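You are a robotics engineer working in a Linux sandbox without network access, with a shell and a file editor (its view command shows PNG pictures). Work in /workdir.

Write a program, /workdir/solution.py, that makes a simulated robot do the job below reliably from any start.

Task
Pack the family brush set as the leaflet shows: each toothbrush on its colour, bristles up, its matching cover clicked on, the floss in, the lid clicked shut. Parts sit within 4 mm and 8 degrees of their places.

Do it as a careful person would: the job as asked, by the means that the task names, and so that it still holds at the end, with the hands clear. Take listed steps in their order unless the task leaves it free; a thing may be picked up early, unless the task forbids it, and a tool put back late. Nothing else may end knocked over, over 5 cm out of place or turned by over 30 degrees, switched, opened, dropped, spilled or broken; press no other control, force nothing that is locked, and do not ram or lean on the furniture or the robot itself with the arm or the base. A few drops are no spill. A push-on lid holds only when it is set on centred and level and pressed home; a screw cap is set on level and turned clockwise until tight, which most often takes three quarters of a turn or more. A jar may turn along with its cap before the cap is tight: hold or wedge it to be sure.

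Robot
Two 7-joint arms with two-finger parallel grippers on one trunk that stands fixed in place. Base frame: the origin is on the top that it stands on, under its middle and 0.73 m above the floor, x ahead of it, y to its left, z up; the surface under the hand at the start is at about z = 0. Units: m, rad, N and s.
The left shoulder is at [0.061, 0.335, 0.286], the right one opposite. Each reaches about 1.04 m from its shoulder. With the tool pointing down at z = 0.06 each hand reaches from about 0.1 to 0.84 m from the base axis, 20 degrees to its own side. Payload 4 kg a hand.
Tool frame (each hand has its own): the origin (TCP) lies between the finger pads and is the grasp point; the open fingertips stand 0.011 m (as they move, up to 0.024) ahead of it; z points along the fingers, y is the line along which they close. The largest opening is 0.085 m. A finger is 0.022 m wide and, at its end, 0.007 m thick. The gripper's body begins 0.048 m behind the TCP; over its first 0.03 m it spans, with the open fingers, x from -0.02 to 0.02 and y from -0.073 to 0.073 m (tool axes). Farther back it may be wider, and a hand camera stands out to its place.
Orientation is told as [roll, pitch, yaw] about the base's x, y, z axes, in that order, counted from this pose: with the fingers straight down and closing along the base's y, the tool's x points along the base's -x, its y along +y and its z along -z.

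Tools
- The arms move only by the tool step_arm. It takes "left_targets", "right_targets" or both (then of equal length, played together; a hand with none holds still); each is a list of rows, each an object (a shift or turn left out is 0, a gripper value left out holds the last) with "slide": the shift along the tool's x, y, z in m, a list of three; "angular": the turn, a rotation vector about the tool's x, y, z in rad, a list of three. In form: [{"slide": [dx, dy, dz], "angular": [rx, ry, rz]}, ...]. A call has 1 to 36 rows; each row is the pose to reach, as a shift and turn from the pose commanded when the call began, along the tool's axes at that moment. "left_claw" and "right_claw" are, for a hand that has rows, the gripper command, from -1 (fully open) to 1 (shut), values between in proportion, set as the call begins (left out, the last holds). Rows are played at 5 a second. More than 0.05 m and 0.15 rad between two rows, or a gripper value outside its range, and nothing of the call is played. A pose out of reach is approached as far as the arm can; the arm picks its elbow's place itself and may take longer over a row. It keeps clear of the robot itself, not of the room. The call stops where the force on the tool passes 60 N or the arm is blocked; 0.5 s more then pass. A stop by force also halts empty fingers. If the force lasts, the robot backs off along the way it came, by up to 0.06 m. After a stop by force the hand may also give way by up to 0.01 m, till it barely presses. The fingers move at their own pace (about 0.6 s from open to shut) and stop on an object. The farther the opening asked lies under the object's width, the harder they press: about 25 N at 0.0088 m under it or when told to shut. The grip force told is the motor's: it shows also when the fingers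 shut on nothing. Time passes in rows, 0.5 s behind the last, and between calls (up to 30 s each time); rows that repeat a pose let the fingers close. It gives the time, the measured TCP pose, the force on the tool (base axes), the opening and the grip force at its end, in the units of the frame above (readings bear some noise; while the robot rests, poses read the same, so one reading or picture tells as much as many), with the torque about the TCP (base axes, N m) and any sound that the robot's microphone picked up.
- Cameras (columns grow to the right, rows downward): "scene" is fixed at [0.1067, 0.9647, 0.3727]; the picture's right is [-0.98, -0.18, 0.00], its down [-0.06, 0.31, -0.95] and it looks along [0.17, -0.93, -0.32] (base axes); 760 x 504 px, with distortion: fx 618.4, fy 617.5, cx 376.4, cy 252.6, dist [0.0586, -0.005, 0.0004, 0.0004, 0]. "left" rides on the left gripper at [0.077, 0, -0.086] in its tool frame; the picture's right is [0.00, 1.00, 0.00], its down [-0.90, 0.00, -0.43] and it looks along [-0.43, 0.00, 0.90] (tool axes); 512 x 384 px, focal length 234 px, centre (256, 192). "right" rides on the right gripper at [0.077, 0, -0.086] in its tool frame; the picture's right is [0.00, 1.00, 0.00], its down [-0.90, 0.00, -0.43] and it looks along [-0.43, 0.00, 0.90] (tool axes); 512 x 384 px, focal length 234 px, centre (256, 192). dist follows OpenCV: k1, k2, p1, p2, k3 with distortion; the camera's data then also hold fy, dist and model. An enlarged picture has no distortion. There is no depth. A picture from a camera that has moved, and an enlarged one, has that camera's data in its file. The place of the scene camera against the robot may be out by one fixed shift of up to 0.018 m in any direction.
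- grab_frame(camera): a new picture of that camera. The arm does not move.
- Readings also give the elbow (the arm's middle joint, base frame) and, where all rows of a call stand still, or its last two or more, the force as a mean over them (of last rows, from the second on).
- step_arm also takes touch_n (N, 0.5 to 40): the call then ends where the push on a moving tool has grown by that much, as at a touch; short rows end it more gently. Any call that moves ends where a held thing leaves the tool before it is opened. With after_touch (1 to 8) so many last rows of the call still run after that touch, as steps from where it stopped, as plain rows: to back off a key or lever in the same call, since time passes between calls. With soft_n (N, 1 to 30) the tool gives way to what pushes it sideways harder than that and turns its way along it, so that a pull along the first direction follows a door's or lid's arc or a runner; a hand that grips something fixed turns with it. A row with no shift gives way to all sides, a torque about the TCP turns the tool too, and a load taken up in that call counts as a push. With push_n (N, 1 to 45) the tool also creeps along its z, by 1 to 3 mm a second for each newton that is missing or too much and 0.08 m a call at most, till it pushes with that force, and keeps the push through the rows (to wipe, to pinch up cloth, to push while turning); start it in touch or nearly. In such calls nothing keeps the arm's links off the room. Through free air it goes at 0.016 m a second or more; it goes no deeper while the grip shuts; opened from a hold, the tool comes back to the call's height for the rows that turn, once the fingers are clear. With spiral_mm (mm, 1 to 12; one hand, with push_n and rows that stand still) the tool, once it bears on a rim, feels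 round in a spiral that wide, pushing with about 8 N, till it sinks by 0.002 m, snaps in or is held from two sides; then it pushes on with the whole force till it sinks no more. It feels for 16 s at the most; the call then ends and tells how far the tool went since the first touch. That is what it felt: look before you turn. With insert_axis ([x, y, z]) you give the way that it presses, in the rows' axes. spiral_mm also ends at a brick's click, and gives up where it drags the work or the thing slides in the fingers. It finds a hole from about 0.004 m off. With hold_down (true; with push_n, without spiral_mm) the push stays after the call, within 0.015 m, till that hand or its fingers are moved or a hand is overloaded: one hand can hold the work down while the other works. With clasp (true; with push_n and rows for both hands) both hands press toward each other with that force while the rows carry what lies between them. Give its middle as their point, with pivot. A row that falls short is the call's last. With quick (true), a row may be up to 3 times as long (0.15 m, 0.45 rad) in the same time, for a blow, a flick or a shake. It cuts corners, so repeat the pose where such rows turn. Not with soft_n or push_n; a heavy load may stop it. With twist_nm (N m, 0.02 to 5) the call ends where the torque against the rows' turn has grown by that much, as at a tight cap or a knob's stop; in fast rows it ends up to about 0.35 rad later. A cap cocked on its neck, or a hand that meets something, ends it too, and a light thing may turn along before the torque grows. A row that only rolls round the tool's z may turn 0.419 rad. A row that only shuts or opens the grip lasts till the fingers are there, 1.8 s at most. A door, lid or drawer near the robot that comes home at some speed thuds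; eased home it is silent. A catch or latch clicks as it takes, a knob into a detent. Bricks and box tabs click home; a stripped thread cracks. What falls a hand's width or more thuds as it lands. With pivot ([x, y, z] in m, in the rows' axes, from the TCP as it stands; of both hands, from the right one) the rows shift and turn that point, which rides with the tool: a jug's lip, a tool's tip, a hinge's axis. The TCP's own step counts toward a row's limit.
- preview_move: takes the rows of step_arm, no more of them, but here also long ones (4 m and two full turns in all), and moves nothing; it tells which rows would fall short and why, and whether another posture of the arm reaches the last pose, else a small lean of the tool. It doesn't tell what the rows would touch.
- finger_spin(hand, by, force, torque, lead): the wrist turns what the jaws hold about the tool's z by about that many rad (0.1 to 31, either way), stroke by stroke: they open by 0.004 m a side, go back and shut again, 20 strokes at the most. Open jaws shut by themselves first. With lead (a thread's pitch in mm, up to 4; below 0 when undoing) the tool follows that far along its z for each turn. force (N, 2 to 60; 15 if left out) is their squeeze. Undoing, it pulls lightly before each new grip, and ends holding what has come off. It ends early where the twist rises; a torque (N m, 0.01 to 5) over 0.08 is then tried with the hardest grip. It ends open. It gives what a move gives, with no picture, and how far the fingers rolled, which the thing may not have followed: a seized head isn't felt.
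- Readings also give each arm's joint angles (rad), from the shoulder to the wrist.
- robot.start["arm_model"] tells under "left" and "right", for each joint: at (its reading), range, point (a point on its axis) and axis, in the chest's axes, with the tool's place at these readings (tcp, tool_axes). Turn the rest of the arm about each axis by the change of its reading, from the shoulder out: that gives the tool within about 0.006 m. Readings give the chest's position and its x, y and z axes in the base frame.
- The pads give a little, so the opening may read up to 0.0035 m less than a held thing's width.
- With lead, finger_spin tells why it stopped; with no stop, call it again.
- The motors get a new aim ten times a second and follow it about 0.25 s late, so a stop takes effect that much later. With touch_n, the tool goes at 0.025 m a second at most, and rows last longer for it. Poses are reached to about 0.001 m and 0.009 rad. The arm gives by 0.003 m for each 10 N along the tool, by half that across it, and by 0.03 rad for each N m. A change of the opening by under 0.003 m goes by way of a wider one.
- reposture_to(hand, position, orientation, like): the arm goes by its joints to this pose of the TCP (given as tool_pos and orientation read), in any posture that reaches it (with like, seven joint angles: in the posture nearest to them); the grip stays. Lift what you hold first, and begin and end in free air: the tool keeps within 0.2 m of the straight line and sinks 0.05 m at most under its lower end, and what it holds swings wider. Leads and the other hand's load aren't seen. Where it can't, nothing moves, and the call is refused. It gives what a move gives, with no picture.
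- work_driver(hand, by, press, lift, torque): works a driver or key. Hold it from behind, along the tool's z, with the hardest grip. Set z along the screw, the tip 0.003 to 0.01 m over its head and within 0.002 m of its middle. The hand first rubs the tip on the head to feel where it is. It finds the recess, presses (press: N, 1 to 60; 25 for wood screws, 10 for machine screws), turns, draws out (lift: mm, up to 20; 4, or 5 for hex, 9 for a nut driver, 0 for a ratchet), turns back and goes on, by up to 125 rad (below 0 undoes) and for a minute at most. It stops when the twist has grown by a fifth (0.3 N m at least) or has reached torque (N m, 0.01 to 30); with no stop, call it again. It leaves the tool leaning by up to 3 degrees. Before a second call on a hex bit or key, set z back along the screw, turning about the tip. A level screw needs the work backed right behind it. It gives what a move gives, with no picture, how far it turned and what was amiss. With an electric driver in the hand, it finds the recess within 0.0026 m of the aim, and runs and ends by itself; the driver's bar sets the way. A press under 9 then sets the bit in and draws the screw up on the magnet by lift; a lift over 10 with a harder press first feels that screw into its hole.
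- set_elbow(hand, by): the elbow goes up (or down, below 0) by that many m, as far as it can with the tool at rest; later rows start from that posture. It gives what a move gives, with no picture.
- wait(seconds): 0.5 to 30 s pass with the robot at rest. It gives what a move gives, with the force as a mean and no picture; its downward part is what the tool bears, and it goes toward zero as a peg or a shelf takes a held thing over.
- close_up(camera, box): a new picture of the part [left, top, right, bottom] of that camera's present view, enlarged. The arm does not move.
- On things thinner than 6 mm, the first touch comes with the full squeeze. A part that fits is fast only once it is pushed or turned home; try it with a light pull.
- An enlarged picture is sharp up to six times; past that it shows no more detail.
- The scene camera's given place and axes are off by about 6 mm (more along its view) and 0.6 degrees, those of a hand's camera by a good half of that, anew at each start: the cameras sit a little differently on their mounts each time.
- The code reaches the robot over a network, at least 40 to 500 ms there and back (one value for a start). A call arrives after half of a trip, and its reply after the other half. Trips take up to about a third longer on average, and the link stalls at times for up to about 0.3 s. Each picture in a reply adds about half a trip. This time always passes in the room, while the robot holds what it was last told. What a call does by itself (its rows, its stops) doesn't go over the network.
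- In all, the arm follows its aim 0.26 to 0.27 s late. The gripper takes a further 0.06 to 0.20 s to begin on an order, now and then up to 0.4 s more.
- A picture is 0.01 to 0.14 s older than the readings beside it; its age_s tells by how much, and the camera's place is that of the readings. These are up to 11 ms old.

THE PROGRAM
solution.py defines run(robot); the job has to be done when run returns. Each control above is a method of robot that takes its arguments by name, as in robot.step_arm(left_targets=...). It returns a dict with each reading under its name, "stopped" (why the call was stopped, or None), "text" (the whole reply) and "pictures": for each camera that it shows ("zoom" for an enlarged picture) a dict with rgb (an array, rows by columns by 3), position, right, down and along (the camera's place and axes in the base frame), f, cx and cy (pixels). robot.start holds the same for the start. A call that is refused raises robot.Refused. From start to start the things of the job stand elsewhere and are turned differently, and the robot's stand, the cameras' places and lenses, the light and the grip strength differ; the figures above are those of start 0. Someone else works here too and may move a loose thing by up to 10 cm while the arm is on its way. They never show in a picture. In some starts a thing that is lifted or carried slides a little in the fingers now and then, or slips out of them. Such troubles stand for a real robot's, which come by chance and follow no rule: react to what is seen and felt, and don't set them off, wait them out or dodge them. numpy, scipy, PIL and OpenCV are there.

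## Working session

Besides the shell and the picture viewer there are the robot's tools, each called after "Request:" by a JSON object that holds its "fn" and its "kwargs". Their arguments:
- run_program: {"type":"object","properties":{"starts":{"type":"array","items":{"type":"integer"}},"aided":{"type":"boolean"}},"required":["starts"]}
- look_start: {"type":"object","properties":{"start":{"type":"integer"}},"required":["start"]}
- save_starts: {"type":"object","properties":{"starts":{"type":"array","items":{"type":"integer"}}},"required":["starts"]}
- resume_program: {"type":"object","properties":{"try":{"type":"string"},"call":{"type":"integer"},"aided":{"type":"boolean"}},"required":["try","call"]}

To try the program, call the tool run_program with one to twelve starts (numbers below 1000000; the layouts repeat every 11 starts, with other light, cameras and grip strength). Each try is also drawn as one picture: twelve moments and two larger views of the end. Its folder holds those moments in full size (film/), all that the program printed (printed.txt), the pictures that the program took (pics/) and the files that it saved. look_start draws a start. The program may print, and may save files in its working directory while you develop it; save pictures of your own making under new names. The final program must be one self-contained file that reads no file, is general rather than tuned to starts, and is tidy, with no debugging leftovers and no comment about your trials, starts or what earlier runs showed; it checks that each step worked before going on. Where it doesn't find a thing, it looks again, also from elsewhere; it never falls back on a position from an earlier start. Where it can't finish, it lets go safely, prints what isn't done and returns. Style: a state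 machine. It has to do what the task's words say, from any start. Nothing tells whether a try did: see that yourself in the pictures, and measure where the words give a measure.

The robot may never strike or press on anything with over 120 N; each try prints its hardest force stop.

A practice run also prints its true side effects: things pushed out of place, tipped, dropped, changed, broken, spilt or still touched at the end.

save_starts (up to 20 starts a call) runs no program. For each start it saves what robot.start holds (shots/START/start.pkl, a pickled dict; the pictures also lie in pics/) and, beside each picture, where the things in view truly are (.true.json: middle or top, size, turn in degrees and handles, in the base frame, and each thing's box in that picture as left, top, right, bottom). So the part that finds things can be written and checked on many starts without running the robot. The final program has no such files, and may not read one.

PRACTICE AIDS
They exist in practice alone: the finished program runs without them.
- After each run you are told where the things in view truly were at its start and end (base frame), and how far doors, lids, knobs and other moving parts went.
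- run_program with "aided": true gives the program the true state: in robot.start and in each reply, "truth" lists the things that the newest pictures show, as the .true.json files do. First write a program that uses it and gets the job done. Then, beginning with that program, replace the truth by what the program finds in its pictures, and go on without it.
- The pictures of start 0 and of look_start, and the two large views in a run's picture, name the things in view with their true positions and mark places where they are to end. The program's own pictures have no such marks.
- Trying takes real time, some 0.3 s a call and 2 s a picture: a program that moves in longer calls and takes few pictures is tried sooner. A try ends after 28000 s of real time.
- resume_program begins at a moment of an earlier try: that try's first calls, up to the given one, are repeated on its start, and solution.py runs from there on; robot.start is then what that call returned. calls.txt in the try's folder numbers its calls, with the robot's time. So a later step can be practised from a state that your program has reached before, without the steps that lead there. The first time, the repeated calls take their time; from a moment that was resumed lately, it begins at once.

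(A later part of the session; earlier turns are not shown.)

```bash
cd /workdir; grep -n "pink\|calibrated" runs/030_start36/debug.txt | grep -v "  step" | cut -c1-230; echo; grep -n -B8 -A14 "fingers met" runs/030_start26/debug.txt | cut -c1-220; echo; grep -n -B8 -A6 "no free way" runs/030_start38/debug.txt | cut -c1-220
```

```text
7:  calibrated right 7 [ 0.5 -1.8 -5.8] [5.5 2.7 5.9] [275.3 -29.9   0.4] yaw -0.0 tilt 0.0 0.994
8:  calibrated left 7 [ 5.2 -4.8  0.7] [ 2.5  2.5 -0.3] [275.6 -30.7   0.6] yaw -0.0 tilt 0.0 0.994
13:SEARCH pink brush call 119 t 178
14:   examine pink brush pics [24, 25, 26] [365.4 227.9  25.8] yaw 90.0 tilt 0.0 share 0.93/948 TRUE [365. 229.  26.] yaw -90.0 tilt 0
21:SEARCH pink cover call 160 t 223
22:   examine pink cover pics [36, 37, 38] [ 386.3 -226.8   16.9] yaw -110.8 tilt 0.0 share 0.95/349 TRUE [ 386. -226.   17.] yaw 69.0 tilt 0
79:PICK pink brush call 321 t 410
80:   pick pink brush pics [68] [-0.3 -0.2  0. ] rot [0. 0. 0.] share 0.91/298 TRUE [365. 229.  26.] yaw -90.0 tilt 0 bias [ 0.7 -0.3  0.4]
84:SEAT pink brush call 330 t 425
87:!! Could not put it in its place and press it home (pink brush): the held thing left the tool (injected)
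88:RECOVER pink brush call 334 t 430
90:VERIFY pink brush call 336 t 433
91:SEARCH pink brush call 346 t 439
92:   examine pink brush pics [72, 73, 74] [350.5  74.3  29.5] yaw 93.0 tilt 8.3 share 0.88/743 TRUE [350.  75.  28.] yaw -87.0 tilt 10
93:   examine pink brush pics [75, 76, 77] [350.5  74.4  29.3] yaw 93.0 tilt 8.5 share 0.91/870 TRUE [350.  75.  28.] yaw -87.0 tilt 10
95:PICK pink brush call 368 t 456
96:   pick pink brush pics [78] [-0.3 -0.1 -0. ] rot [ 0. -0. -0.] share 0.92/328 TRUE [350.  75.  28.] yaw -87.0 tilt 10 bias [ 0.5 -0.1 -0. ]
100:SEAT pink brush call 376 t 469
110:VERIFY pink brush call 390 t 486
111:   verify pink brush pics [80, 81, 82] seat[0.3 0.8 0.6] rot [-0.   0.   0.1] share 0.86/526 TRUE [307. -30.  26.] yaw -90.0 tilt 0
212:PICK pink cover call 598 t 748
213:   pick pink cover pics [112] [ 0.  -0.2 -0. ] rot [ 0.   0.  -0.1] share 0.97/109 TRUE [ 386. -226.   17.] yaw 69.0 tilt 0 bias [-0.6  0.6 -0. ]
217:SEAT pink cover call 606 t 762
218:   look_at_brush pink brush pics [113] [-0.2  0.   0. ] rot [ 0.  0. -0.] share 0.97/150 
235:VERIFY pink cover call 628 t 791
236:   verify covered pink brush pics [115, 116, 117] seat[0.3 0.3 0.5] rot [0.  0.  0.9] share 0.91/452 TRUE [307. -30.  26.] yaw -89.0 tilt 0
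276:   verify covered pink brush pics [125, 126, 127] seat[2.1 1.3 0.5] rot [0.  0.  0.1] share 0.92/447 TRUE [307. -28.  26.] yaw -90.0 tilt 0
289:   verify covered pink brush pics [129, 130, 131] seat[2.2 1.4 0.5] rot [ 0.  0. -0.] share 0.95/419 TRUE [307. -28.  26.] yaw -90.0 tilt 0
311:   verify covered pink brush pics [142, 143, 144] seat[2.3 1.3 0.7] rot [0.  0.  0.1] share 0.92/437 TRUE [307. -28.  26.] yaw -90.0 tilt 0
340:   verify covered pink brush pics [156, 157, 158] seat[2.2 1.2 0.8] rot [0.  0.  0.1] share 0.93/395 TRUE [307. -28.  26.] yaw -90.0 tilt 0
354:   verify covered pink brush pics [163, 164, 165] seat[2.2 1.4 0.9] rot [0. 0. 0.] share 0.90/413 TRUE [307. -28.  26.] yaw -90.0 tilt 0

77-      step 293 [277.5 111.2  48.9] F [0.2 0.5 0.7] w 16.1  
78-VERIFY green brush call 294 t 317
79-   verify green brush pics [65, 66, 67] seat[-1.2  0.6  0.1] rot [-0.  0. -0.] share 0.88/473 TRUE [278.  68.  26.] yaw -90.0 tilt 0
80-   plan left cost 0.6 grip [ 5.  0. 18.] z [0.0, 0.0, -1.0] x [-1.0, 0.0, 0.0] w 12 open 28 SEAT (4 calls)
81-PICK pink brush call 308 t 330
82-   pick pink brush pics [68] [-0.2 -0.1  0. ] rot [-0.   0.   0.1] share 0.94/327 TRUE [365. 329.  26.] yaw -90.0 tilt 0 bias [ 1.1 -0.3 -0. ]
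83-      step feel [364.9 333.6  43.4]
84-      step 315 [366.  333.7  45.5] F [-1.3 -0.3  0.7] w 28.2 stopped in row 7 (left hand):  
85:!! Could not take it (pink brush): the fingers met something
86-RECOVER pink brush call 315 t 342
87-      step 316 [366.2 333.8  45.4] F [-0.4 -1.2  0.4] w 32.3  
88-SEARCH pink brush call 317 t 345
89-   examine pink brush pics [69, 70, 71] [365.1 327.8  26.4] yaw 90.0 tilt 0.0 share 0.96/864 TRUE [365. 329.  26.] yaw -90.0 tilt 0
90-   plan left cost 0.5 grip [16.  0. 16.] z [0.0, 0.0, -1.0] x [-1.0, 0.0, 0.0] w 12 open 22 SEAT (2 calls)
91-PICK pink brush call 329 t 350
92-   pick pink brush pics [72] [ 0.1 -0.  -0. ] rot [-0.  0. -0.] share 0.94/341 TRUE [365. 329.  26.] yaw -90.0 tilt 0 bias [ 1.   0.1 -0.2]
93-      step feel [365.2 344.9  42.2]
94-      step 335 [367.1 344.8  42.8] F [ 0.3  0.3 -0.5] w 21.9  
95-      step 336 [366.8 344.8  42.9] F [-1.1  0.4  0.8] w 12.3  
96-SEAT pink brush call 337 t 362
97-   in hand: chosen [ 0.   0.1 -0. ] rot [-0.   0.1  0.1] ['0.87', '0.86', '0.86', '0.86'] slid [0.  0.1 0.1] rot [-0.   0.3  0.1] pic 73 est [308.8  67.3  58.6] yaw 89.9 tilt 0.1 TRUE [309.  69.  58.] yaw -90.0 tilt 0
98-      step feel [308.1  85.2  43.5]
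99-      step 344 [306.9  85.6  42.9] F [ 1.2 -0.2 -0.2] w 12.3 stopped in row 11 (left hand): 

61-      preview 216 ['right_targets'] (row 8: joint 6 at its end (1 is at the shoulder); short by 0.009 m and 0.0 rad; no clear posture reaches the last pose 
62-      preview 217 ['right_targets'] (row 8: joint 6 at its end (1 is at the shoulder); short by 0.018 m and 0.0 rad; no clear posture reaches the last pose 
63-      preview 218 ['right_targets'] (row 7: joint 6 at its end (1 is at the shoulder); short by 0.007 m and 0.0 rad; no clear posture reaches the last pose 
64-      preview 219 ['right_targets'] (row 7: joint 6 at its end (1 is at the shoulder); short by 0.007 m and 0.0 rad; no clear posture reaches the last pose 
65-      preview 220 ['right_targets'] (row 8: joint 6 at its end (1 is at the shoulder); short by 0.023 m and 0.0 rad; no clear posture reaches the last pose 
66-      preview 221 ['right_targets'] (row 8: joint 6 at its end (1 is at the shoulder); short by 0.023 m and 0.0 rad; no clear posture reaches the last pose 
67-      preview 222 ['right_targets'] (row 8: joint 6 at its end (1 is at the shoulder); short by 0.037 m and 0.0 rad; no clear posture reaches the last pose 
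68-      preview 223 ['right_targets'] (row 8: joint 6 at its end (1 is at the shoulder); short by 0.037 m and 0.0 rad; no clear posture reaches the last pose 
69:!! Could not find a part and measure how it lies (floss): the right arm has no free way
70-RECOVER floss call 223 t 213
71-      step 224 [268.7 238.8  98.8] F [ 1.1 -1.1 -0.3] w 85.6  
72-SEARCH floss call 225 t 218
73-      preview 226 ['right_targets'] (row 7: the arm would meet the robot's body; short by 0.006 m and 0.0 rad; another posture of the arm reaches the last p
74-      preview 227 ['right_targets'] (row 9: the arm would meet the robot's body; short by 0.006 m and 0.0 rad; another posture of the arm reaches the last p
75-   examine floss pics [44, 45, 46] [161.  242.   15.8] yaw -150.2 tilt 16.8 share 0.95/619 TRUE [161. 242.  17.] yaw -150.0 tilt 17
```

View /tmp/m.png

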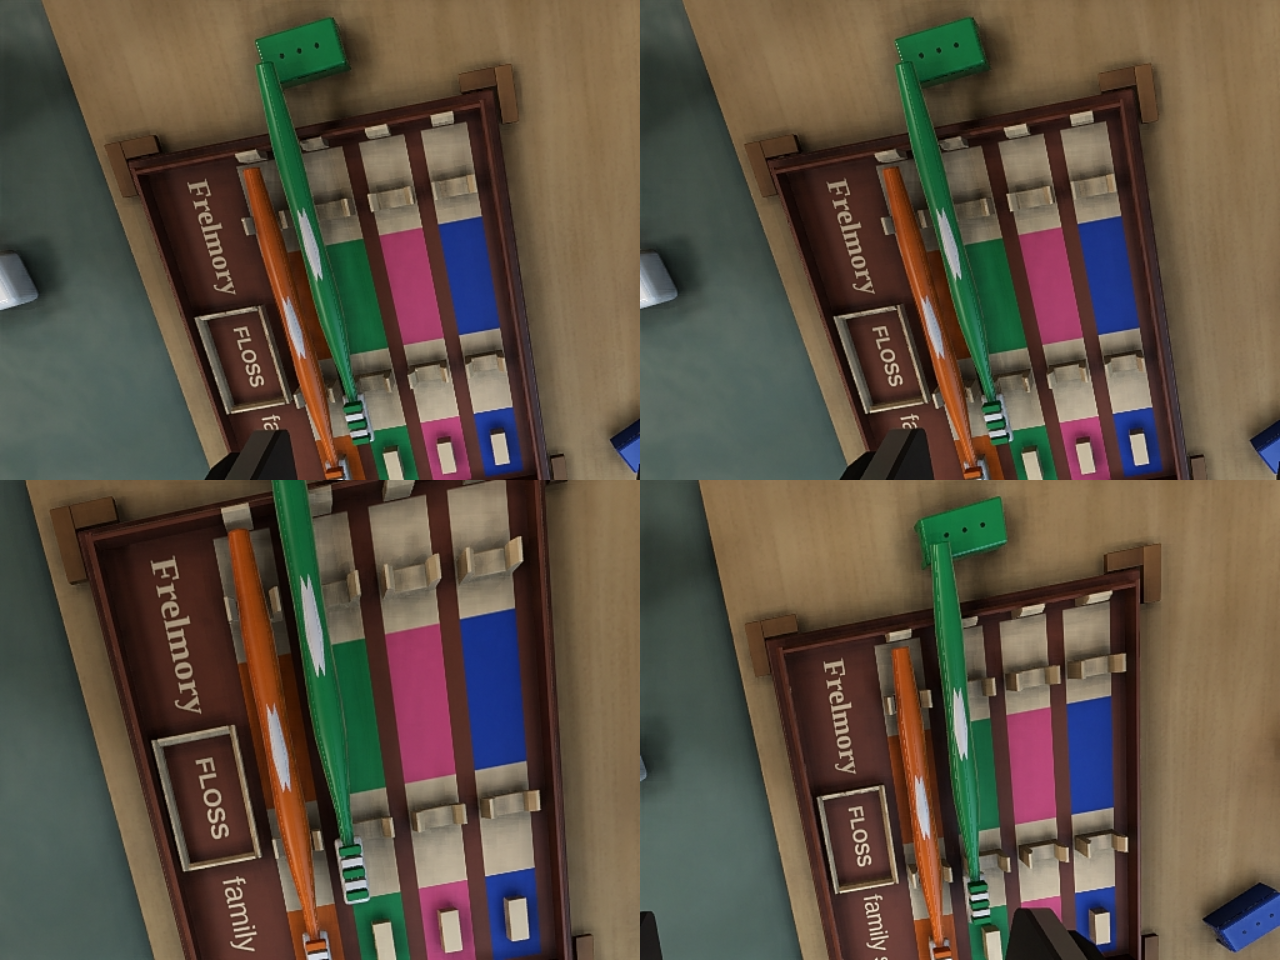

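```bash
cd /workdir; for s in 35 36 37; do echo == $s; sed -n '/PICK lid/,$p' runs/030_start$s/debug.txt | grep -v "      step\|preview" | cut -c1-210 | head -48; done
```

```text
== 35
PICK lid call 787 t 927
   pick lid pics [139] [0.1 0.2 0. ] rot [-0.  -0.   0.1] share 1.00/131 TRUE [ 359. -330.   32.] yaw 94.0 tilt 0 bias [-0.5  0.2  0.4]
SEAT lid call 796 t 944
!! Could not put it in its place and press it home (lid): stopped in row 1 (right hand): the held thing left the tool; the commanded pose is now the measured one
RECOVER lid call 799 t 947
SEARCH lid call 801 t 950
   unwind right [1.084, 0.269, 0.916, 2.337, -0.077, 0.702, -1.866] [-1.096, 0.23, 0.023, 1.553, -0.009, 1.361, 0.009] 9
   examine lid pics [140, 141, 142] [ 360.5 -330.1   46.4] yaw 93.5 tilt 0.0 share 1.00/419 TRUE [ 360. -330.   32.] yaw 94.0 tilt 0
VERIFY lid call 815 t 967
   plan right cost 0.0 grip [ 0.   0.  18.9] z [0.0, 0.0, -1.0] x [1.0, -0.0, 0.0] w 16 open 32 SEAT (2 calls)
PICK lid call 827 t 974
   pick lid pics [146] [ 0.5  0.2 -0. ] rot [ 0. -0.  0.] share 0.99/131 TRUE [ 360. -330.   32.] yaw 94.0 tilt 0 bias [0.2 0.1 0.4]
SEAT lid call 835 t 987
!! Could not put it in its place and press it home (lid): stopped in row 8 (right hand): the held thing left the tool; the commanded pose is now the measured one
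RECOVER lid call 838 t 992
SEARCH lid call 840 t 995
   examine lid pics [147, 148, 149] [ 367.4 -203.    77.2] yaw 108.7 tilt 0.0 share 0.01/386 TRUE [ 363. -307.   32.] yaw 94.0 tilt 0
   unwind right [-0.616, 0.169, -0.792, 2.133, -0.051, 0.953, 1.951] [-1.089, 0.229, 0.03, 1.555, -0.01, 1.358, 0.012] 8
   examine lid pics [152, 153, 154] [ 362.6 -306.7   46.4] yaw 93.5 tilt 0.0 share 1.00/428 TRUE [ 363. -307.   32.] yaw 94.0 tilt 0
VERIFY lid call 873 t 1026
   verify floss pics [155, 156, 157] seat[ 0.2 -2.8 -0.3] rot [-12.1   0.6  -0.2] share 0.89/347 TRUE [213. -30.  23.] yaw -90.0 tilt 0
SEARCH floss call 884 t 1036
   examine floss pics [158, 159, 160] seat[ 0.4 -0.7 -0.2] rot [-0.  -0.  -0.1] share 0.94/371 TRUE [213. -30.  23.] yaw -90.0 tilt 0
   plan right cost 0.0 grip [ 0.   0.  18.9] z [0.0, 0.0, -1.0] x [-1.0, 0.0, 0.0] w 16 open 32 SEAT (2 calls)
PICK lid call 896 t 1042
   pick lid pics [161] [-0.6  0.1 -0. ] rot [0. 0. 0.] share 1.00/131 TRUE [ 363. -307.   32.] yaw 94.0 tilt 0 bias [-0.4  0.1  0.3]
SEAT lid call 905 t 1059
   in hand: chosen [ 0.  -0.1 -0.1] rot [ 0.   0.1 -0. ] ['0.91', '0.95', '0.96', '0.96'] slid [ 0.5 -0.  -1.1] rot [-0.  -0.7 -0. ] pic 162 est [276.4 -30.1  79. ] yaw -89.9 tilt 0.3 TRUE [277. -31.  64.] yaw 
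SEARCH lid call 924 t 1086
   examine lid pics [163, 164, 165] seat[ 1.  -1.1  0.4] rot [-0. -0.  0.] share 1.00/268 TRUE [274. -31.  36.] yaw -90.0 tilt 0
FINISH lid call 934 t 1091
   unwind left [-0.51, 0.253, 0.775, 1.58, -0.178, 1.382, 0.206] [-1.096, 0.227, 0.021, 1.557, -0.005, 1.356, 0.023] 4
!! The set is packed and the lid has clicked shut.
calls 942 pics 166 clock 1103.3 real 1317
== 36
PICK lid call 799 t 977
   pick lid pics [145] [-0.8 -0.2 -0. ] rot [ 0.  -0.  -0.3] share 0.89/117 TRUE [ 248. -380.   30.] yaw -164.0 tilt 4 bias [ 0.2 -0.1  0.1]
SEAT lid call 807 t 991
   INJECTED DROP at row 10 of 17 [ 295.6 -139.6   76.8] yaw 60.6 tilt 3.3
!! Could not put it in its place and press it home (lid): the held thing left the tool (injected)
RECOVER lid call 811 t 996
SEARCH lid call 813 t 999
   examine lid pics [146, 147, 148] [ 290.3 -128.3   57.7] yaw 64.0 tilt 4.7 share 0.89/286 TRUE [ 290. -127.   43.] yaw -116.0 tilt 5
   examine lid pics [149, 150, 151] [ 290.4 -128.4   57.7] yaw 63.8 tilt 4.8 share 0.94/279 TRUE [ 290. -127.   43.] yaw -116.0 tilt 5
   plan right cost 0.4 grip [ 0.   0.  18.9] z [0.0, 0.0, -1.0] x [1.0, -0.0, 0.0] w 16 open 32 to [ 330.3 -269.9   46.6] yaw 0.0 tilt 0.0 (2 calls)
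PICK lid call 835 t 1013
   pick lid pics [152] [-0.2 -0.1  0. ] rot [0.  0.  0.3] share 0.99/100 TRUE [ 290. -127.   43.] yaw -116.0 tilt 5 bias [-0.2  0.1  0. ]
SET_ASIDE lid call 843 t 1025
SEARCH lid call 848 t 1034
   examine lid pics [153, 154, 155] [ 331.6 -269.1   46.3] yaw -0.0 tilt 0.0 share 1.00/425 TRUE [ 332. -269.   32.] yaw 180.0 tilt 0
VERIFY lid call 859 t 1045
   verify covered pink brush pics [156, 157, 158] seat[2.2 1.2 0.8] rot [0.  0.  0.1] share 0.93/395 TRUE [307. -28.  26.] yaw -90.0 tilt 0
   plan right cost 0.2 grip [ 0.   0.  18.9] z [0.0, 0.0, -1.0] x [1.0, -0.0, 0.0] w 16 open 32 SEAT (2 calls)
PICK lid call 871 t 1052
   pick lid pics [159] [ 0.5  0.  -0. ] rot [ 0.  -0.   0.1] share 1.00/130 TRUE [ 332. -269.   32.] yaw 180.0 tilt 0 bias [ 0.  -0.2  0.2]
SEAT lid call 879 t 1065
!! Could not put it in its place and press it home (lid): stopped in row 1 (right hand): the held thing left the tool; the commanded pose is now the measured one
RECOVER lid call 881 t 1066
SEARCH lid call 883 t 1069
   examine lid pics [160, 161, 162] [ 330.9 -269.6   45.8] yaw -0.1 tilt 0.0 share 0.99/426 TRUE [ 331. -270.   32.] yaw 180.0 tilt 0
VERIFY lid call 893 t 1078
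   verify covered pink brush pics [163, 164, 165] seat[2.2 1.4 0.9] rot [0. 0. 0.] share 0.90/413 TRUE [307. -28.  26.] yaw -90.0 tilt 0
   plan left cost 0.3 grip [ 0.   0.  18.9] z [0.0, 0.0, -1.0] x [-1.0, 0.0, 0.0] w 16 open 32 SEAT (4 calls)
PICK lid call 907 t 1093
   pick lid pics [166] [ 0.1 -1.   0. ] rot [ 0.  -0.   0.1] share 0.97/130 TRUE [ 331. -270.   32.] yaw 180.0 tilt 0 bias [-0.6 -0.6  0.1]
SEAT lid call 916 t 1110
   in hand: chosen [ 0.1 -0.1  0. ] rot [-0. -0. -0.] ['0.91', '0.94', '0.86', '0.97'] slid [-0.9 -0.1  1.8] rot [ 0.   1.9 -0. ] pic 167 est [275.3 -31.4  79.5] yaw 90.0 tilt 0.1 TRUE [275. -31.  65.] yaw -90.
SEARCH lid call 932 t 1132
   examine lid pics [168, 169, 170] seat[0.3 0.2 1.2] rot [0. 0. 0.] share 0.96/328 TRUE [275. -29.  36.] yaw -90.0 tilt 0
FINISH lid call 942 t 1138
!! The set is packed and the lid has clicked shut.
calls 946 pics 171 clock 1146.1 real 1358
== 37
PICK lid call 806 t 1040
   pick lid pics [156] [-0.3 -0.1 -0. ] rot [-0.  0. -0.] share 1.00/130 TRUE [ 331. -205.   32.] yaw 104.0 tilt 0 bias [-0.5  1.1 -0.5]
SEAT lid call 814 t 1054
!! Could not put it in its place and press it home (lid): stopped in row 9 (left hand): the held thing left the tool; the commanded pose is now the measured one
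RECOVER lid call 816 t 1057
SEARCH lid call 818 t 1060
   examine lid pics [157, 158, 159] [258.7 -27.5  16.2] yaw 0.1 tilt 0.0 share 0.00/7 TRUE [ 322. -165.   32.] yaw 102.0 tilt 0
   examine lid pics [162, 163, 164] [ 320.3 -165.4   46. ] yaw 101.7 tilt 0.0 share 0.99/430 TRUE [ 322. -165.   32.] yaw 102.0 tilt 0
VERIFY lid call 845 t 1081
   plan left cost 0.0 grip [ 0.   0.  18.9] z [0.0, 0.0, -1.0] x [-1.0, 0.0, 0.0] w 16 open 32 SEAT (2 calls)
PICK lid call 857 t 1090
   pick lid pics [168] [ 0.1 -0.2  0. ] rot [-0. -0. -0.] share 1.00/130 TRUE [ 322. -165.   32.] yaw 102.0 tilt 0 bias [-0.9  0.9 -0.3]
SEAT lid call 865 t 1102
   in hand: chosen [0.3 0.1 0.1] rot [0. 0. 0.] ['0.95', '0.95', '0.97', '0.95'] slid [ 0.6  0.1 -0.2] rot [ 0.  -0.1  0. ] pic 169 est [274.2  69.1  80.1] yaw 90.1 tilt 0.2 TRUE [275.  69.  66.] yaw 90.0 tilt 
SEARCH lid call 881 t 1126
   examine lid pics [170, 171, 172] seat[0.7 0.8 0.7] rot [-0.   0.   0.1] share 0.86/262 TRUE [274.  71.  36.] yaw 90.0 tilt 0
FINISH lid call 891 t 1134
!! The set is packed and the lid has clicked shut.
calls 897 pics 173 clock 1144.8 real 1321
```

```bash
cd /workdir && wc -l src/*.py && cat build && cat src/35_parts.py
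```

```text
  143 src/10_geometry.py
  106 src/15_models.py
  347 src/20_vision.py
  289 src/30_motion.py
  179 src/35_parts.py
  232 src/38_cell.py
  165 src/39_plan.py
  342 src/40_job.py
 1803 total
#!/bin/sh
cd /workdir; if [ "$1" = final ]; then cat src/* > solution.py; else cat src/* dev/hooks.py > solution.py; fi; python -m pyflakes solution.py 2>/dev/null; python -m py_compile solution.py
# ------------------------------------------------------------------------------------------ parts and their grips

TIP_AND_PALM = ((0, 0, 0.023), (0, 0, -0.05))


@dataclass(frozen=True, eq=False)
class Grip:
    """The tool's pose in a part's frame, the part's width between the pads, and how much the grip is disliked."""
    tool: np.ndarray
    width: float
    cost: float

    def leaves_room_for(self, other):
        """Whether two hands with these grips lie far enough apart along the part, at the fingertips and at the palm."""
        tips, palms = apply(self.tool, TIP_AND_PALM)[:, 0] - apply(other.tool, TIP_AND_PALM)[:, 0]
        return abs(tips) > 0.032 and np.sign(tips) * palms > 0.06


def packing_grips(sides, places, depths, pitches):
    """Grips from above; a side is the tool's yaw, the width and a cost. Earlier places and depths are preferred."""
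    return [Grip(tool_pose((place * MM, 0, (11 * abs(np.sin(pitch)) - depth) * MM), yaw, pitch)
                 @ shift(z=-fingertip(width * MM)), width * MM, cost + 0.2 * first + 0.3 * second + 2 * abs(pitch))
            for yaw, width, cost in sides for first, place in enumerate(places) for second, depth in enumerate(depths)
            for pitch in {sign * pitch for pitch in pitches for sign in (-1, 1)}]


def turning_grips(box):
    """Grips from all round, with which a part can be turned over or taken from a tight spot."""
    grips = []
    for side, pitch in itertools.product((0 * Z, Z, Z / 2, -Z / 2, X / 2, -X / 2), np.radians(np.arange(-180, 180, 15))):
        tool = turn(np.pi * side) @ tool_pose((0, 0, 0), 0, pitch)
        width, pad = np.ptp(box @ tool[:3, 1]), apply(inverse(tool), box * (1 - 0.3 * np.abs(tool[:3, 2])))[:, 2].min()
        for (depth, cost), aside in itertools.product(((4, 0.5), (1.5, 0.7), (-1, 1.2), (-3.5, 2.0)), (0, 6, -6)):
            if depth - pad / MM > 2.5:
                grips.append(Grip(tool @ shift(aside * MM, 0, depth * MM - fingertip(width)), width,
                                  cost + 0.15 * abs(aside)))
    return grips


def rolling_grips():
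    """Grips on a brush that lies on either side or on its bristles."""
    return [replace(grip, tool=shift(z=-1.5 * MM) @ turn(quarters * np.pi / 2 * X) @ grip.tool)
            for quarters, width in ((1, 8), (2, 12), (3, 8))
            for grip in packing_grips(across(width), (50, -15, 38, 62, -25), (4, 2, 0), (0, 0.3, 0.6))]


def across(width, cost=0.0):
    return [(0.0, width, 0.0), (np.pi, width, cost)]


def lengthwise(length, cost=0.0):
    return [(np.pi / 2, length, cost), (-np.pi / 2, length, cost)]


@dataclass(frozen=True, eq=False)
class Kind:
    """What parts of one kind have in common."""
    solids: list
    patch: np.ndarray   # the box in which it shows its tint
    height: float       # of that box, while the part lies about
    leans: list         # how it may lie, apart from half turns
    grips: list         # with which it is packed
    entry: float        # how far above its seat it may first touch something
    top: tuple          # where along it, and how high above its middle, fingertips can press on it
    force: float        # with which it is seated
    turning: tuple = ()  # grips with which it is turned over by setting it down
    rolling: tuple = ()  # grips with which it is turned over by passing it to the other hand
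    clicks: bool = False
    symmetric: bool = False

    def points(self):
        box = self.solids[0]
        return lattice(*zip(box.min(0), box.max(0)), 0.008)

    @property
    def variations(self):
        """Moves that change its silhouette little: half turns first, then quarter rolls and, if it is long, shifts."""
        middle = self.patch.mean(0)
        turns = [shift(*middle) @ turn(np.pi * axis) @ shift(*-middle) for axis in (X, Y, Z, X / 2, -X / 2)]
        shifts = (-0.02, -0.01, 0.01, 0.02) if np.ptp(self.patch[:, 0]) > 0.1 else ()
        return turns + [each @ shift(x) for each in (np.eye(4), *turns[:3]) for x in shifts]

    @property
    def presses(self):
        return packing_grips(across(0), self.top[:1], (-self.top[1],), (0, 0.1, 0.2, 0.3))


COVER_BOX, FLOSS_BOX, LID_HANDLE = (corners(*(around(0, side) for side in size))
                                    for size in ((36, 19, 13.5), (48, 28, 18), (70, 16, 14)))
COVER_ON_BRUSH = shift(HEAD_MIDDLE * MM, 0, 1.6 * MM)
ROLLS = [roll * X for roll in np.radians((0, 35, -35, 90))]
TUMBLES = ROLLS + [pitch * Y for pitch in np.radians((30, -30, 90))]

BRUSH = Kind([corners((-90, 91), around(0, 12.6), around(0, 11))], corners((-63, 91), around(0, 9), (-4, 2)), 0.024, ROLLS,
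             packing_grips(across(12, 0.6), (5, 16, -5, 27, 38), (8, 6, 4, 2.5), (0, 0.15, 0.3, 0.45, 0.6, 0.75)),
             entry=0.013, top=(14, 2.3), force=6, rolling=rolling_grips())
COVERED_BRUSH = replace(BRUSH, solids=[*BRUSH.solids, apply(COVER_ON_BRUSH, COVER_BOX)],
                        patch=corners((-95, 91), around(0, 11), (-4, 2)), top=(HEAD_MIDDLE, 8.35))
COVER = Kind([COVER_BOX], COVER_BOX, 0.017, TUMBLES,
             packing_grips(across(19), (0, 4, -4), (-1.5, -2.5), (0, 0.1, 0.2, 0.3)),
             entry=0.011, top=(0, 6.75), force=20, turning=turning_grips(COVER_BOX), clicks=True, symmetric=True)
FLOSS = Kind([FLOSS_BOX], FLOSS_BOX * 0.93, 0.019, TUMBLES,
             packing_grips(across(28) + lengthwise(48, 0.3), (0,), (2, -0.5), (0, 0.15, 0.3)),
             entry=0.008, top=(0, 9), force=6, turning=turning_grips(FLOSS_BOX))
LID = Kind([corners(around(0, 209), around(0, 175), (-36, -7)), LID_HANDLE], LID_HANDLE * 0.93, 0.046, ROLLS[:1],
           packing_grips(across(16), (0,), (5,), (0, 0.1, 0.2, 0.3)),
           entry=0.02, top=(0, 6.85), force=20, clicks=True, symmetric=True)


@dataclass(eq=False)
class Part:
    name: str
    kind: Kind
    tint: str
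    shape: list
    seat: np.ndarray            # in the case's frame
    brush: "Part" = None        # the brush that a cover belongs on
    pose: np.ndarray = None     # where it was last seen, if it is believed to be there still
    hint: np.ndarray = None     # where to look for it first otherwise
    missing: bool = False
    trapped: bool = False       # no grip has reached it where it lies
    pressed: bool = False       # with the fingertips, since it was last put down
    clicked: bool = False
    packed: bool = False
    attempts: int = 0
    tried: tuple = ()           # the arms that have gone for it, each with the pose of its tool

    @property
    def outline(self):
        return np.concatenate([piece.points for piece in self.shape])

    def lose(self, hint):
        self.pose, self.hint, self.packed = None, hint, False

    def times_tried(self, arm, tool):
        return sum(other is arm and is_near(earlier, tool, 0.01, 0.4) for other, earlier in self.tried)

    def put_on(self, cover):
        """From now on, this brush and its cover are one part."""
        self.name, self.kind = f"covered {self.name}", COVERED_BRUSH
        self.shape = handle_shape(self.tint) + [piece.at(COVER_ON_BRUSH) for piece in cover.shape]

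    def ways_round(self, pose):
        return [pose, pose @ HALF_TURN] if self.kind.symmetric else [pose]

    def fills(self, pictures, pose):
        """Whether its outline, in this pose, is mostly filled with its tint."""
        patch = self.kind.patch
        points = apply(pose, lattice(*zip(patch.min(0), patch.max(0)), 0.004))
        seen = np.concatenate([picture.filling(self.tint, points) for picture in pictures])
        return seen.sum() > 0.45 * len(seen)

    def locate(self, pictures, spot, reach, guesses):
        """Fits its shape, from the guesses and from the poses near the spot that suit its silhouette best."""
        kind = self.kind
        suited = sorted((match for lean in kind.leans
                         for match in matches(pictures, self.tint, kind.patch, lean, spot, reach, (-0.01, 0.0, 0.01))[:1]),
                        key=lambda match: -match[0])
        if not (guesses := [*guesses, *(pose for _, pose in suited[:4])]):
            return None
        if kind is LID:
            return best_fit(pictures, self.shape, guesses, NEARLY_LEVEL)
        return best_fit(pictures, self.shape, guesses, FREE, kind.variations)


def packing_list(colours):
    """The parts in the leaflet's order."""
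    def seat(x, y, z, yaw=np.pi / 2):
        return shift(x * MM, y * MM, z * MM) @ turn(yaw * Z)

    brushes = [Part(f"{colour} brush", BRUSH, colour, brush_shape(colour), seat(lane, -0.6, 25.5))
               for lane, colour in zip(LANES, colours)]
    covers = [Part(f"{brush.tint} cover", COVER, brush.tint, cover_shape(brush.tint), brush.seat @ COVER_ON_BRUSH, brush)
              for brush in brushes]
    return [*brushes, *covers, Part("floss", FLOSS, "white", floss_shape(), seat(-61.7, 0, 22.5, -np.pi / 2)),
            Part("lid", LID, "maroon", lid_shape(), seat(0, 0, 48.8))]
```

```bash
cd /workdir && cat src/39_plan.py
```

```text
# ---------------------------------------------------------------------------------------------------- planning

HOVER, RELEASE = 0.04, 0.004
MOST_LEAN, MOST_REFUSALS = np.radians(70), 60
SLANTS = np.radians((0, 15, -15, 28, -28))
STAGES = ([0.0], [np.pi / 2, -np.pi / 2], [np.pi])
MEETING_POINT = (0.38, 0.0, 0.26)


@dataclass
class Plan:
    """Which arm takes a part with which grip and opening, in which pose it takes it, and in which it lets it go."""
    cost: float
    arm: Arm
    grip: Grip
    opening: float
    source: np.ndarray = None
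    target: np.ndarray = None
    seats: bool = False
    onward: "Plan" = None   # of the other hand, if that takes the part over at the target


def cheapest_first(plans):
    return sorted((plan for plan in plans if plan and np.isfinite(plan.cost)), key=lambda plan: plan.cost)


class Planner:
    """Finds ways to bring a part to its seat: directly, by way of the other hand, or by setting it down in between."""

    def __init__(self, cell, part):
        self.cell, self.part, self.relief = cell, part, cell.relief(part)
        self.refused = []   # arms, each with the tool's pose at the start of a move and perhaps at its end
        self.rests, self.way_on = map(functools.lru_cache(maxsize=None), (self.find_rests, self.find_way_on))

    def best_move(self, may_seat, set_aside):
        """A way to move the part as it lies; or, for one that lies aslant, as it will lie once the pads have shut."""
        poses = [self.part.pose, squared(self.part.pose)]
        poses = poses if gap(*poses)[1] > 0.15 else poses[:1]
        ways = [self.direct, self.hand_overs] if may_seat else []
        ways.insert(0 if set_aside else len(ways), self.indirect)
        return self.first_feasible(lambda: (plan for pose in poses for way in ways for plan in way(pose)))

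    def best_press(self):
        """A way to bring the shut fingertips down on the part in its seat."""
        pose, grips = self.part.pose, self.part.kind.presses
        return self.first_feasible(lambda: (replace(grasp, opening=0.0, target=pose) for grasp in self.grasps(pose, grips)))

    def first_feasible(self, make_plans):
        """The first of the plans that the arm's own preview agrees with, or None."""
        plans = make_plans()
        while len(self.refused) < MOST_REFUSALS and (plan := next(plans, None)):
            start, end = (pose @ plan.grip.tool for pose in (plan.source, plan.target))
            if self.is_refused(plan.arm, start, end):
                continue
            taking = [start @ shift(z=-HOVER), start, raised(start, 0.03)]
            leaving = [raised(end, 0.03), end, raised(end @ shift(z=-0.025), 0.04)]
            if not self.cell.can_reach(plan.arm, *taking):
                self.refused.append((plan.arm, [start]))
                plans = make_plans()
            elif not self.cell.can_reach(plan.arm, *taking, *leaving):
                self.refused.append((plan.arm, [start, end]))
            else:
                return plan
        return None

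    def is_refused(self, arm, *tools):
        return any(all(is_near(*pair, 0.03, 0.05) for pair in zip(poses, tools))
                   for other, poses in self.refused if other is arm and len(poses) <= len(tools))

    def indirect(self, pose):
        """Plans that set the part down upright, or else on its edge or its back, from where it is turned on in stages."""
        for stage in range(len(STAGES) if self.part.kind.turning else 1):
            yield from self.detours(pose, stage)

    def hand_overs(self, pose):
        """Plans that pass the part to the other hand in the air, so that this one has it the right way up."""
        kind, cell = self.part.kind, self.cell
        for give in self.grasps(pose, kind.rolling):
            taker, = (arm for arm in cell.arms if arm is not give.arm)
            takes = cheapest_first(self.ending(Plan(grip.cost, taker, grip, grip.width + 0.02), cell.seat(self.part, taker),
                                               seats=True) for grip in kind.grips if give.grip.leaves_room_for(grip))
            yield from cheapest_first(plan for take in takes[:6] for plan in self.meetings(give, take))[:2]

    @staticmethod
    def meetings(give, take):
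        """The ways to hold the part out so that each hand comes from its own side."""
        between = unit(give.grip.tool[:3, 2] - take.grip.tool[:3, 2])
        for angle in np.radians(np.arange(0, 360, 15)):
            pose = shift(*MEETING_POINT) @ turn(angle * Y) @ turn(swing(between, -np.sign(give.arm.shoulder[1]) * Y))
            tools = [(plan.arm, pose @ plan.grip.tool) for plan in (give, take)]
            cost = sum(arm.strain(tool) + 0.5 * abs(arm.twist(tool)) + 3 * tool[2, 2] for arm, tool in tools)
            yield replace(give, cost=give.cost + take.cost + cost, target=pose, onward=take)

    def grasps(self, pose, grips):
        """The grips for which there is room; one that has been tried on this very spot before ranks lower."""
        plans = []
        for grip in grips:
            tool = pose @ grip.tool
            lean, way_in = np.arccos(np.clip(-tool[2, 2], -1, 1)), [tool @ shift(z=-back) for back in (0, HOVER / 2, HOVER)]
            for spare, cost in ((0.016, 0.0), (0.01, 0.3), (0.005, 1.0)) if lean < MOST_LEAN else ():
                if all(self.relief.fits(step, grip.width, grip.width + spare) for step in way_in):
                    for arm in (arm for arm in self.cell.arms if not self.is_refused(arm, tool)):
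                        effort = max(map(arm.strain, way_in[::2])) + 0.3 * (arm is not self.cell.arm)
                        total = grip.cost + cost + lean ** 2 + effort + 0.7 * self.part.times_tried(arm, tool)
                        plans.append(Plan(total, arm, grip, grip.width + spare, pose))
                    break
        return cheapest_first(plans)

    def ending(self, grasp, target, cost=0.0, seats=False):
        """The grasp as a plan that ends with the part in the target pose, if the hand has room there."""
        tool = target @ grasp.grip.tool
        lean = np.arccos(np.clip(-tool[2, 2], -1, 1))
        for drop in (0.0,) if seats else (0.0, 0.003):
            if lean < MOST_LEAN and self.relief.fits(raised(tool, drop), grasp.grip.width, grasp.grip.width + RELEASE / 2):
                cost += grasp.cost + lean ** 2 + 200 * drop + grasp.arm.strain(tool)
                return replace(grasp, cost=cost, target=raised(target, drop), seats=seats)
        return None

    def direct(self, pose):
        yield from cheapest_first(self.ending(grasp, seat, seats=True) for grasp in self.grasps(pose, self.part.kind.grips)
                                  for seat in self.part.ways_round(self.cell.seat(self.part, grasp.arm)))

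    def resting(self, pose):
        """The pose, moved up or down until the part stands on the board."""
        board = self.cell.arm.case[2, 3] + BOARD_TOP * MM
        return raised(pose, board - apply(pose, self.part.kind.solids[0])[:, 2].min())

    def find_rests(self, stage):
        """Poses on free spots of the board, those nearest to the open middle of the table first."""
        kind, case, rests = self.part.kind, self.cell.arm.case, []
        box = kind.solids[0]
        footprint = lattice(*zip(box.min(0) - 0.015, box.max(0) + 0.015), 0.007)
        spots = apply(case, lattice((-0.065, 0.135), (-0.36, 0.36), (0, 0), 0.04))
        for spot in sorted(spots, key=lambda spot: np.linalg.norm((spot - OPEN_MIDDLE) * (2, 1, 0))):
            for yaw, roll in itertools.product(np.radians(np.arange(0, 360, 30)), STAGES[stage]):
                pose = self.resting(shift(*spot) @ turn(yaw * Z) @ turn(roll * X))
                heights = self.relief.height[self.relief.cells(apply(pose, footprint))]
                if np.abs(heights - case[2, 3] - BOARD_TOP * MM).max() < MM:
                    rests.append(pose)
            if len(rests) >= 72 * len(STAGES[stage]):
                break
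        return rests

    def set_downs(self, grasps, rest):
        """Plans that leave the part at rest there; one that can be turned over may be let go aslant and settles."""
        for grasp, slant in itertools.product(grasps, SLANTS if self.part.kind.turning else (0.0,)):
            target = self.resting(rest @ turn(slant * grasp.grip.tool[:3, 1])) if slant else rest
            yield self.ending(grasp, target, 4 * slant ** 2 + 0.5 * abs(slant))

    def find_way_on(self, stage, number):
        rest = self.rests(stage)[number]
        return next(self.detours(rest, stage - 1) if stage else self.direct(rest), None)

    def detours(self, pose, stage):
        """Plans that set the part down in one of the stage's poses of rest from which there is a way on."""
        grasps, options = self.grasps(pose, [*self.part.kind.grips, *self.part.kind.turning]), []
        for number, rest in enumerate(self.rests(stage)):
            upward = [grasp for grasp in grasps if (rest @ grasp.grip.tool)[2, 2] < -np.cos(MOST_LEAN + SLANTS.max())]
            options += [(plan, number) for plan in cheapest_first(self.set_downs(upward[:30], rest))[:1]]
        options.sort(key=lambda option: option[0].cost)
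        for first in range(0, len(options), 8):
            rated = [(plan, self.way_on(stage, number)) for plan, number in options[first:first + 8]]
            yield from cheapest_first(replace(plan, cost=plan.cost + then.cost) for plan, then in rated if then)
```

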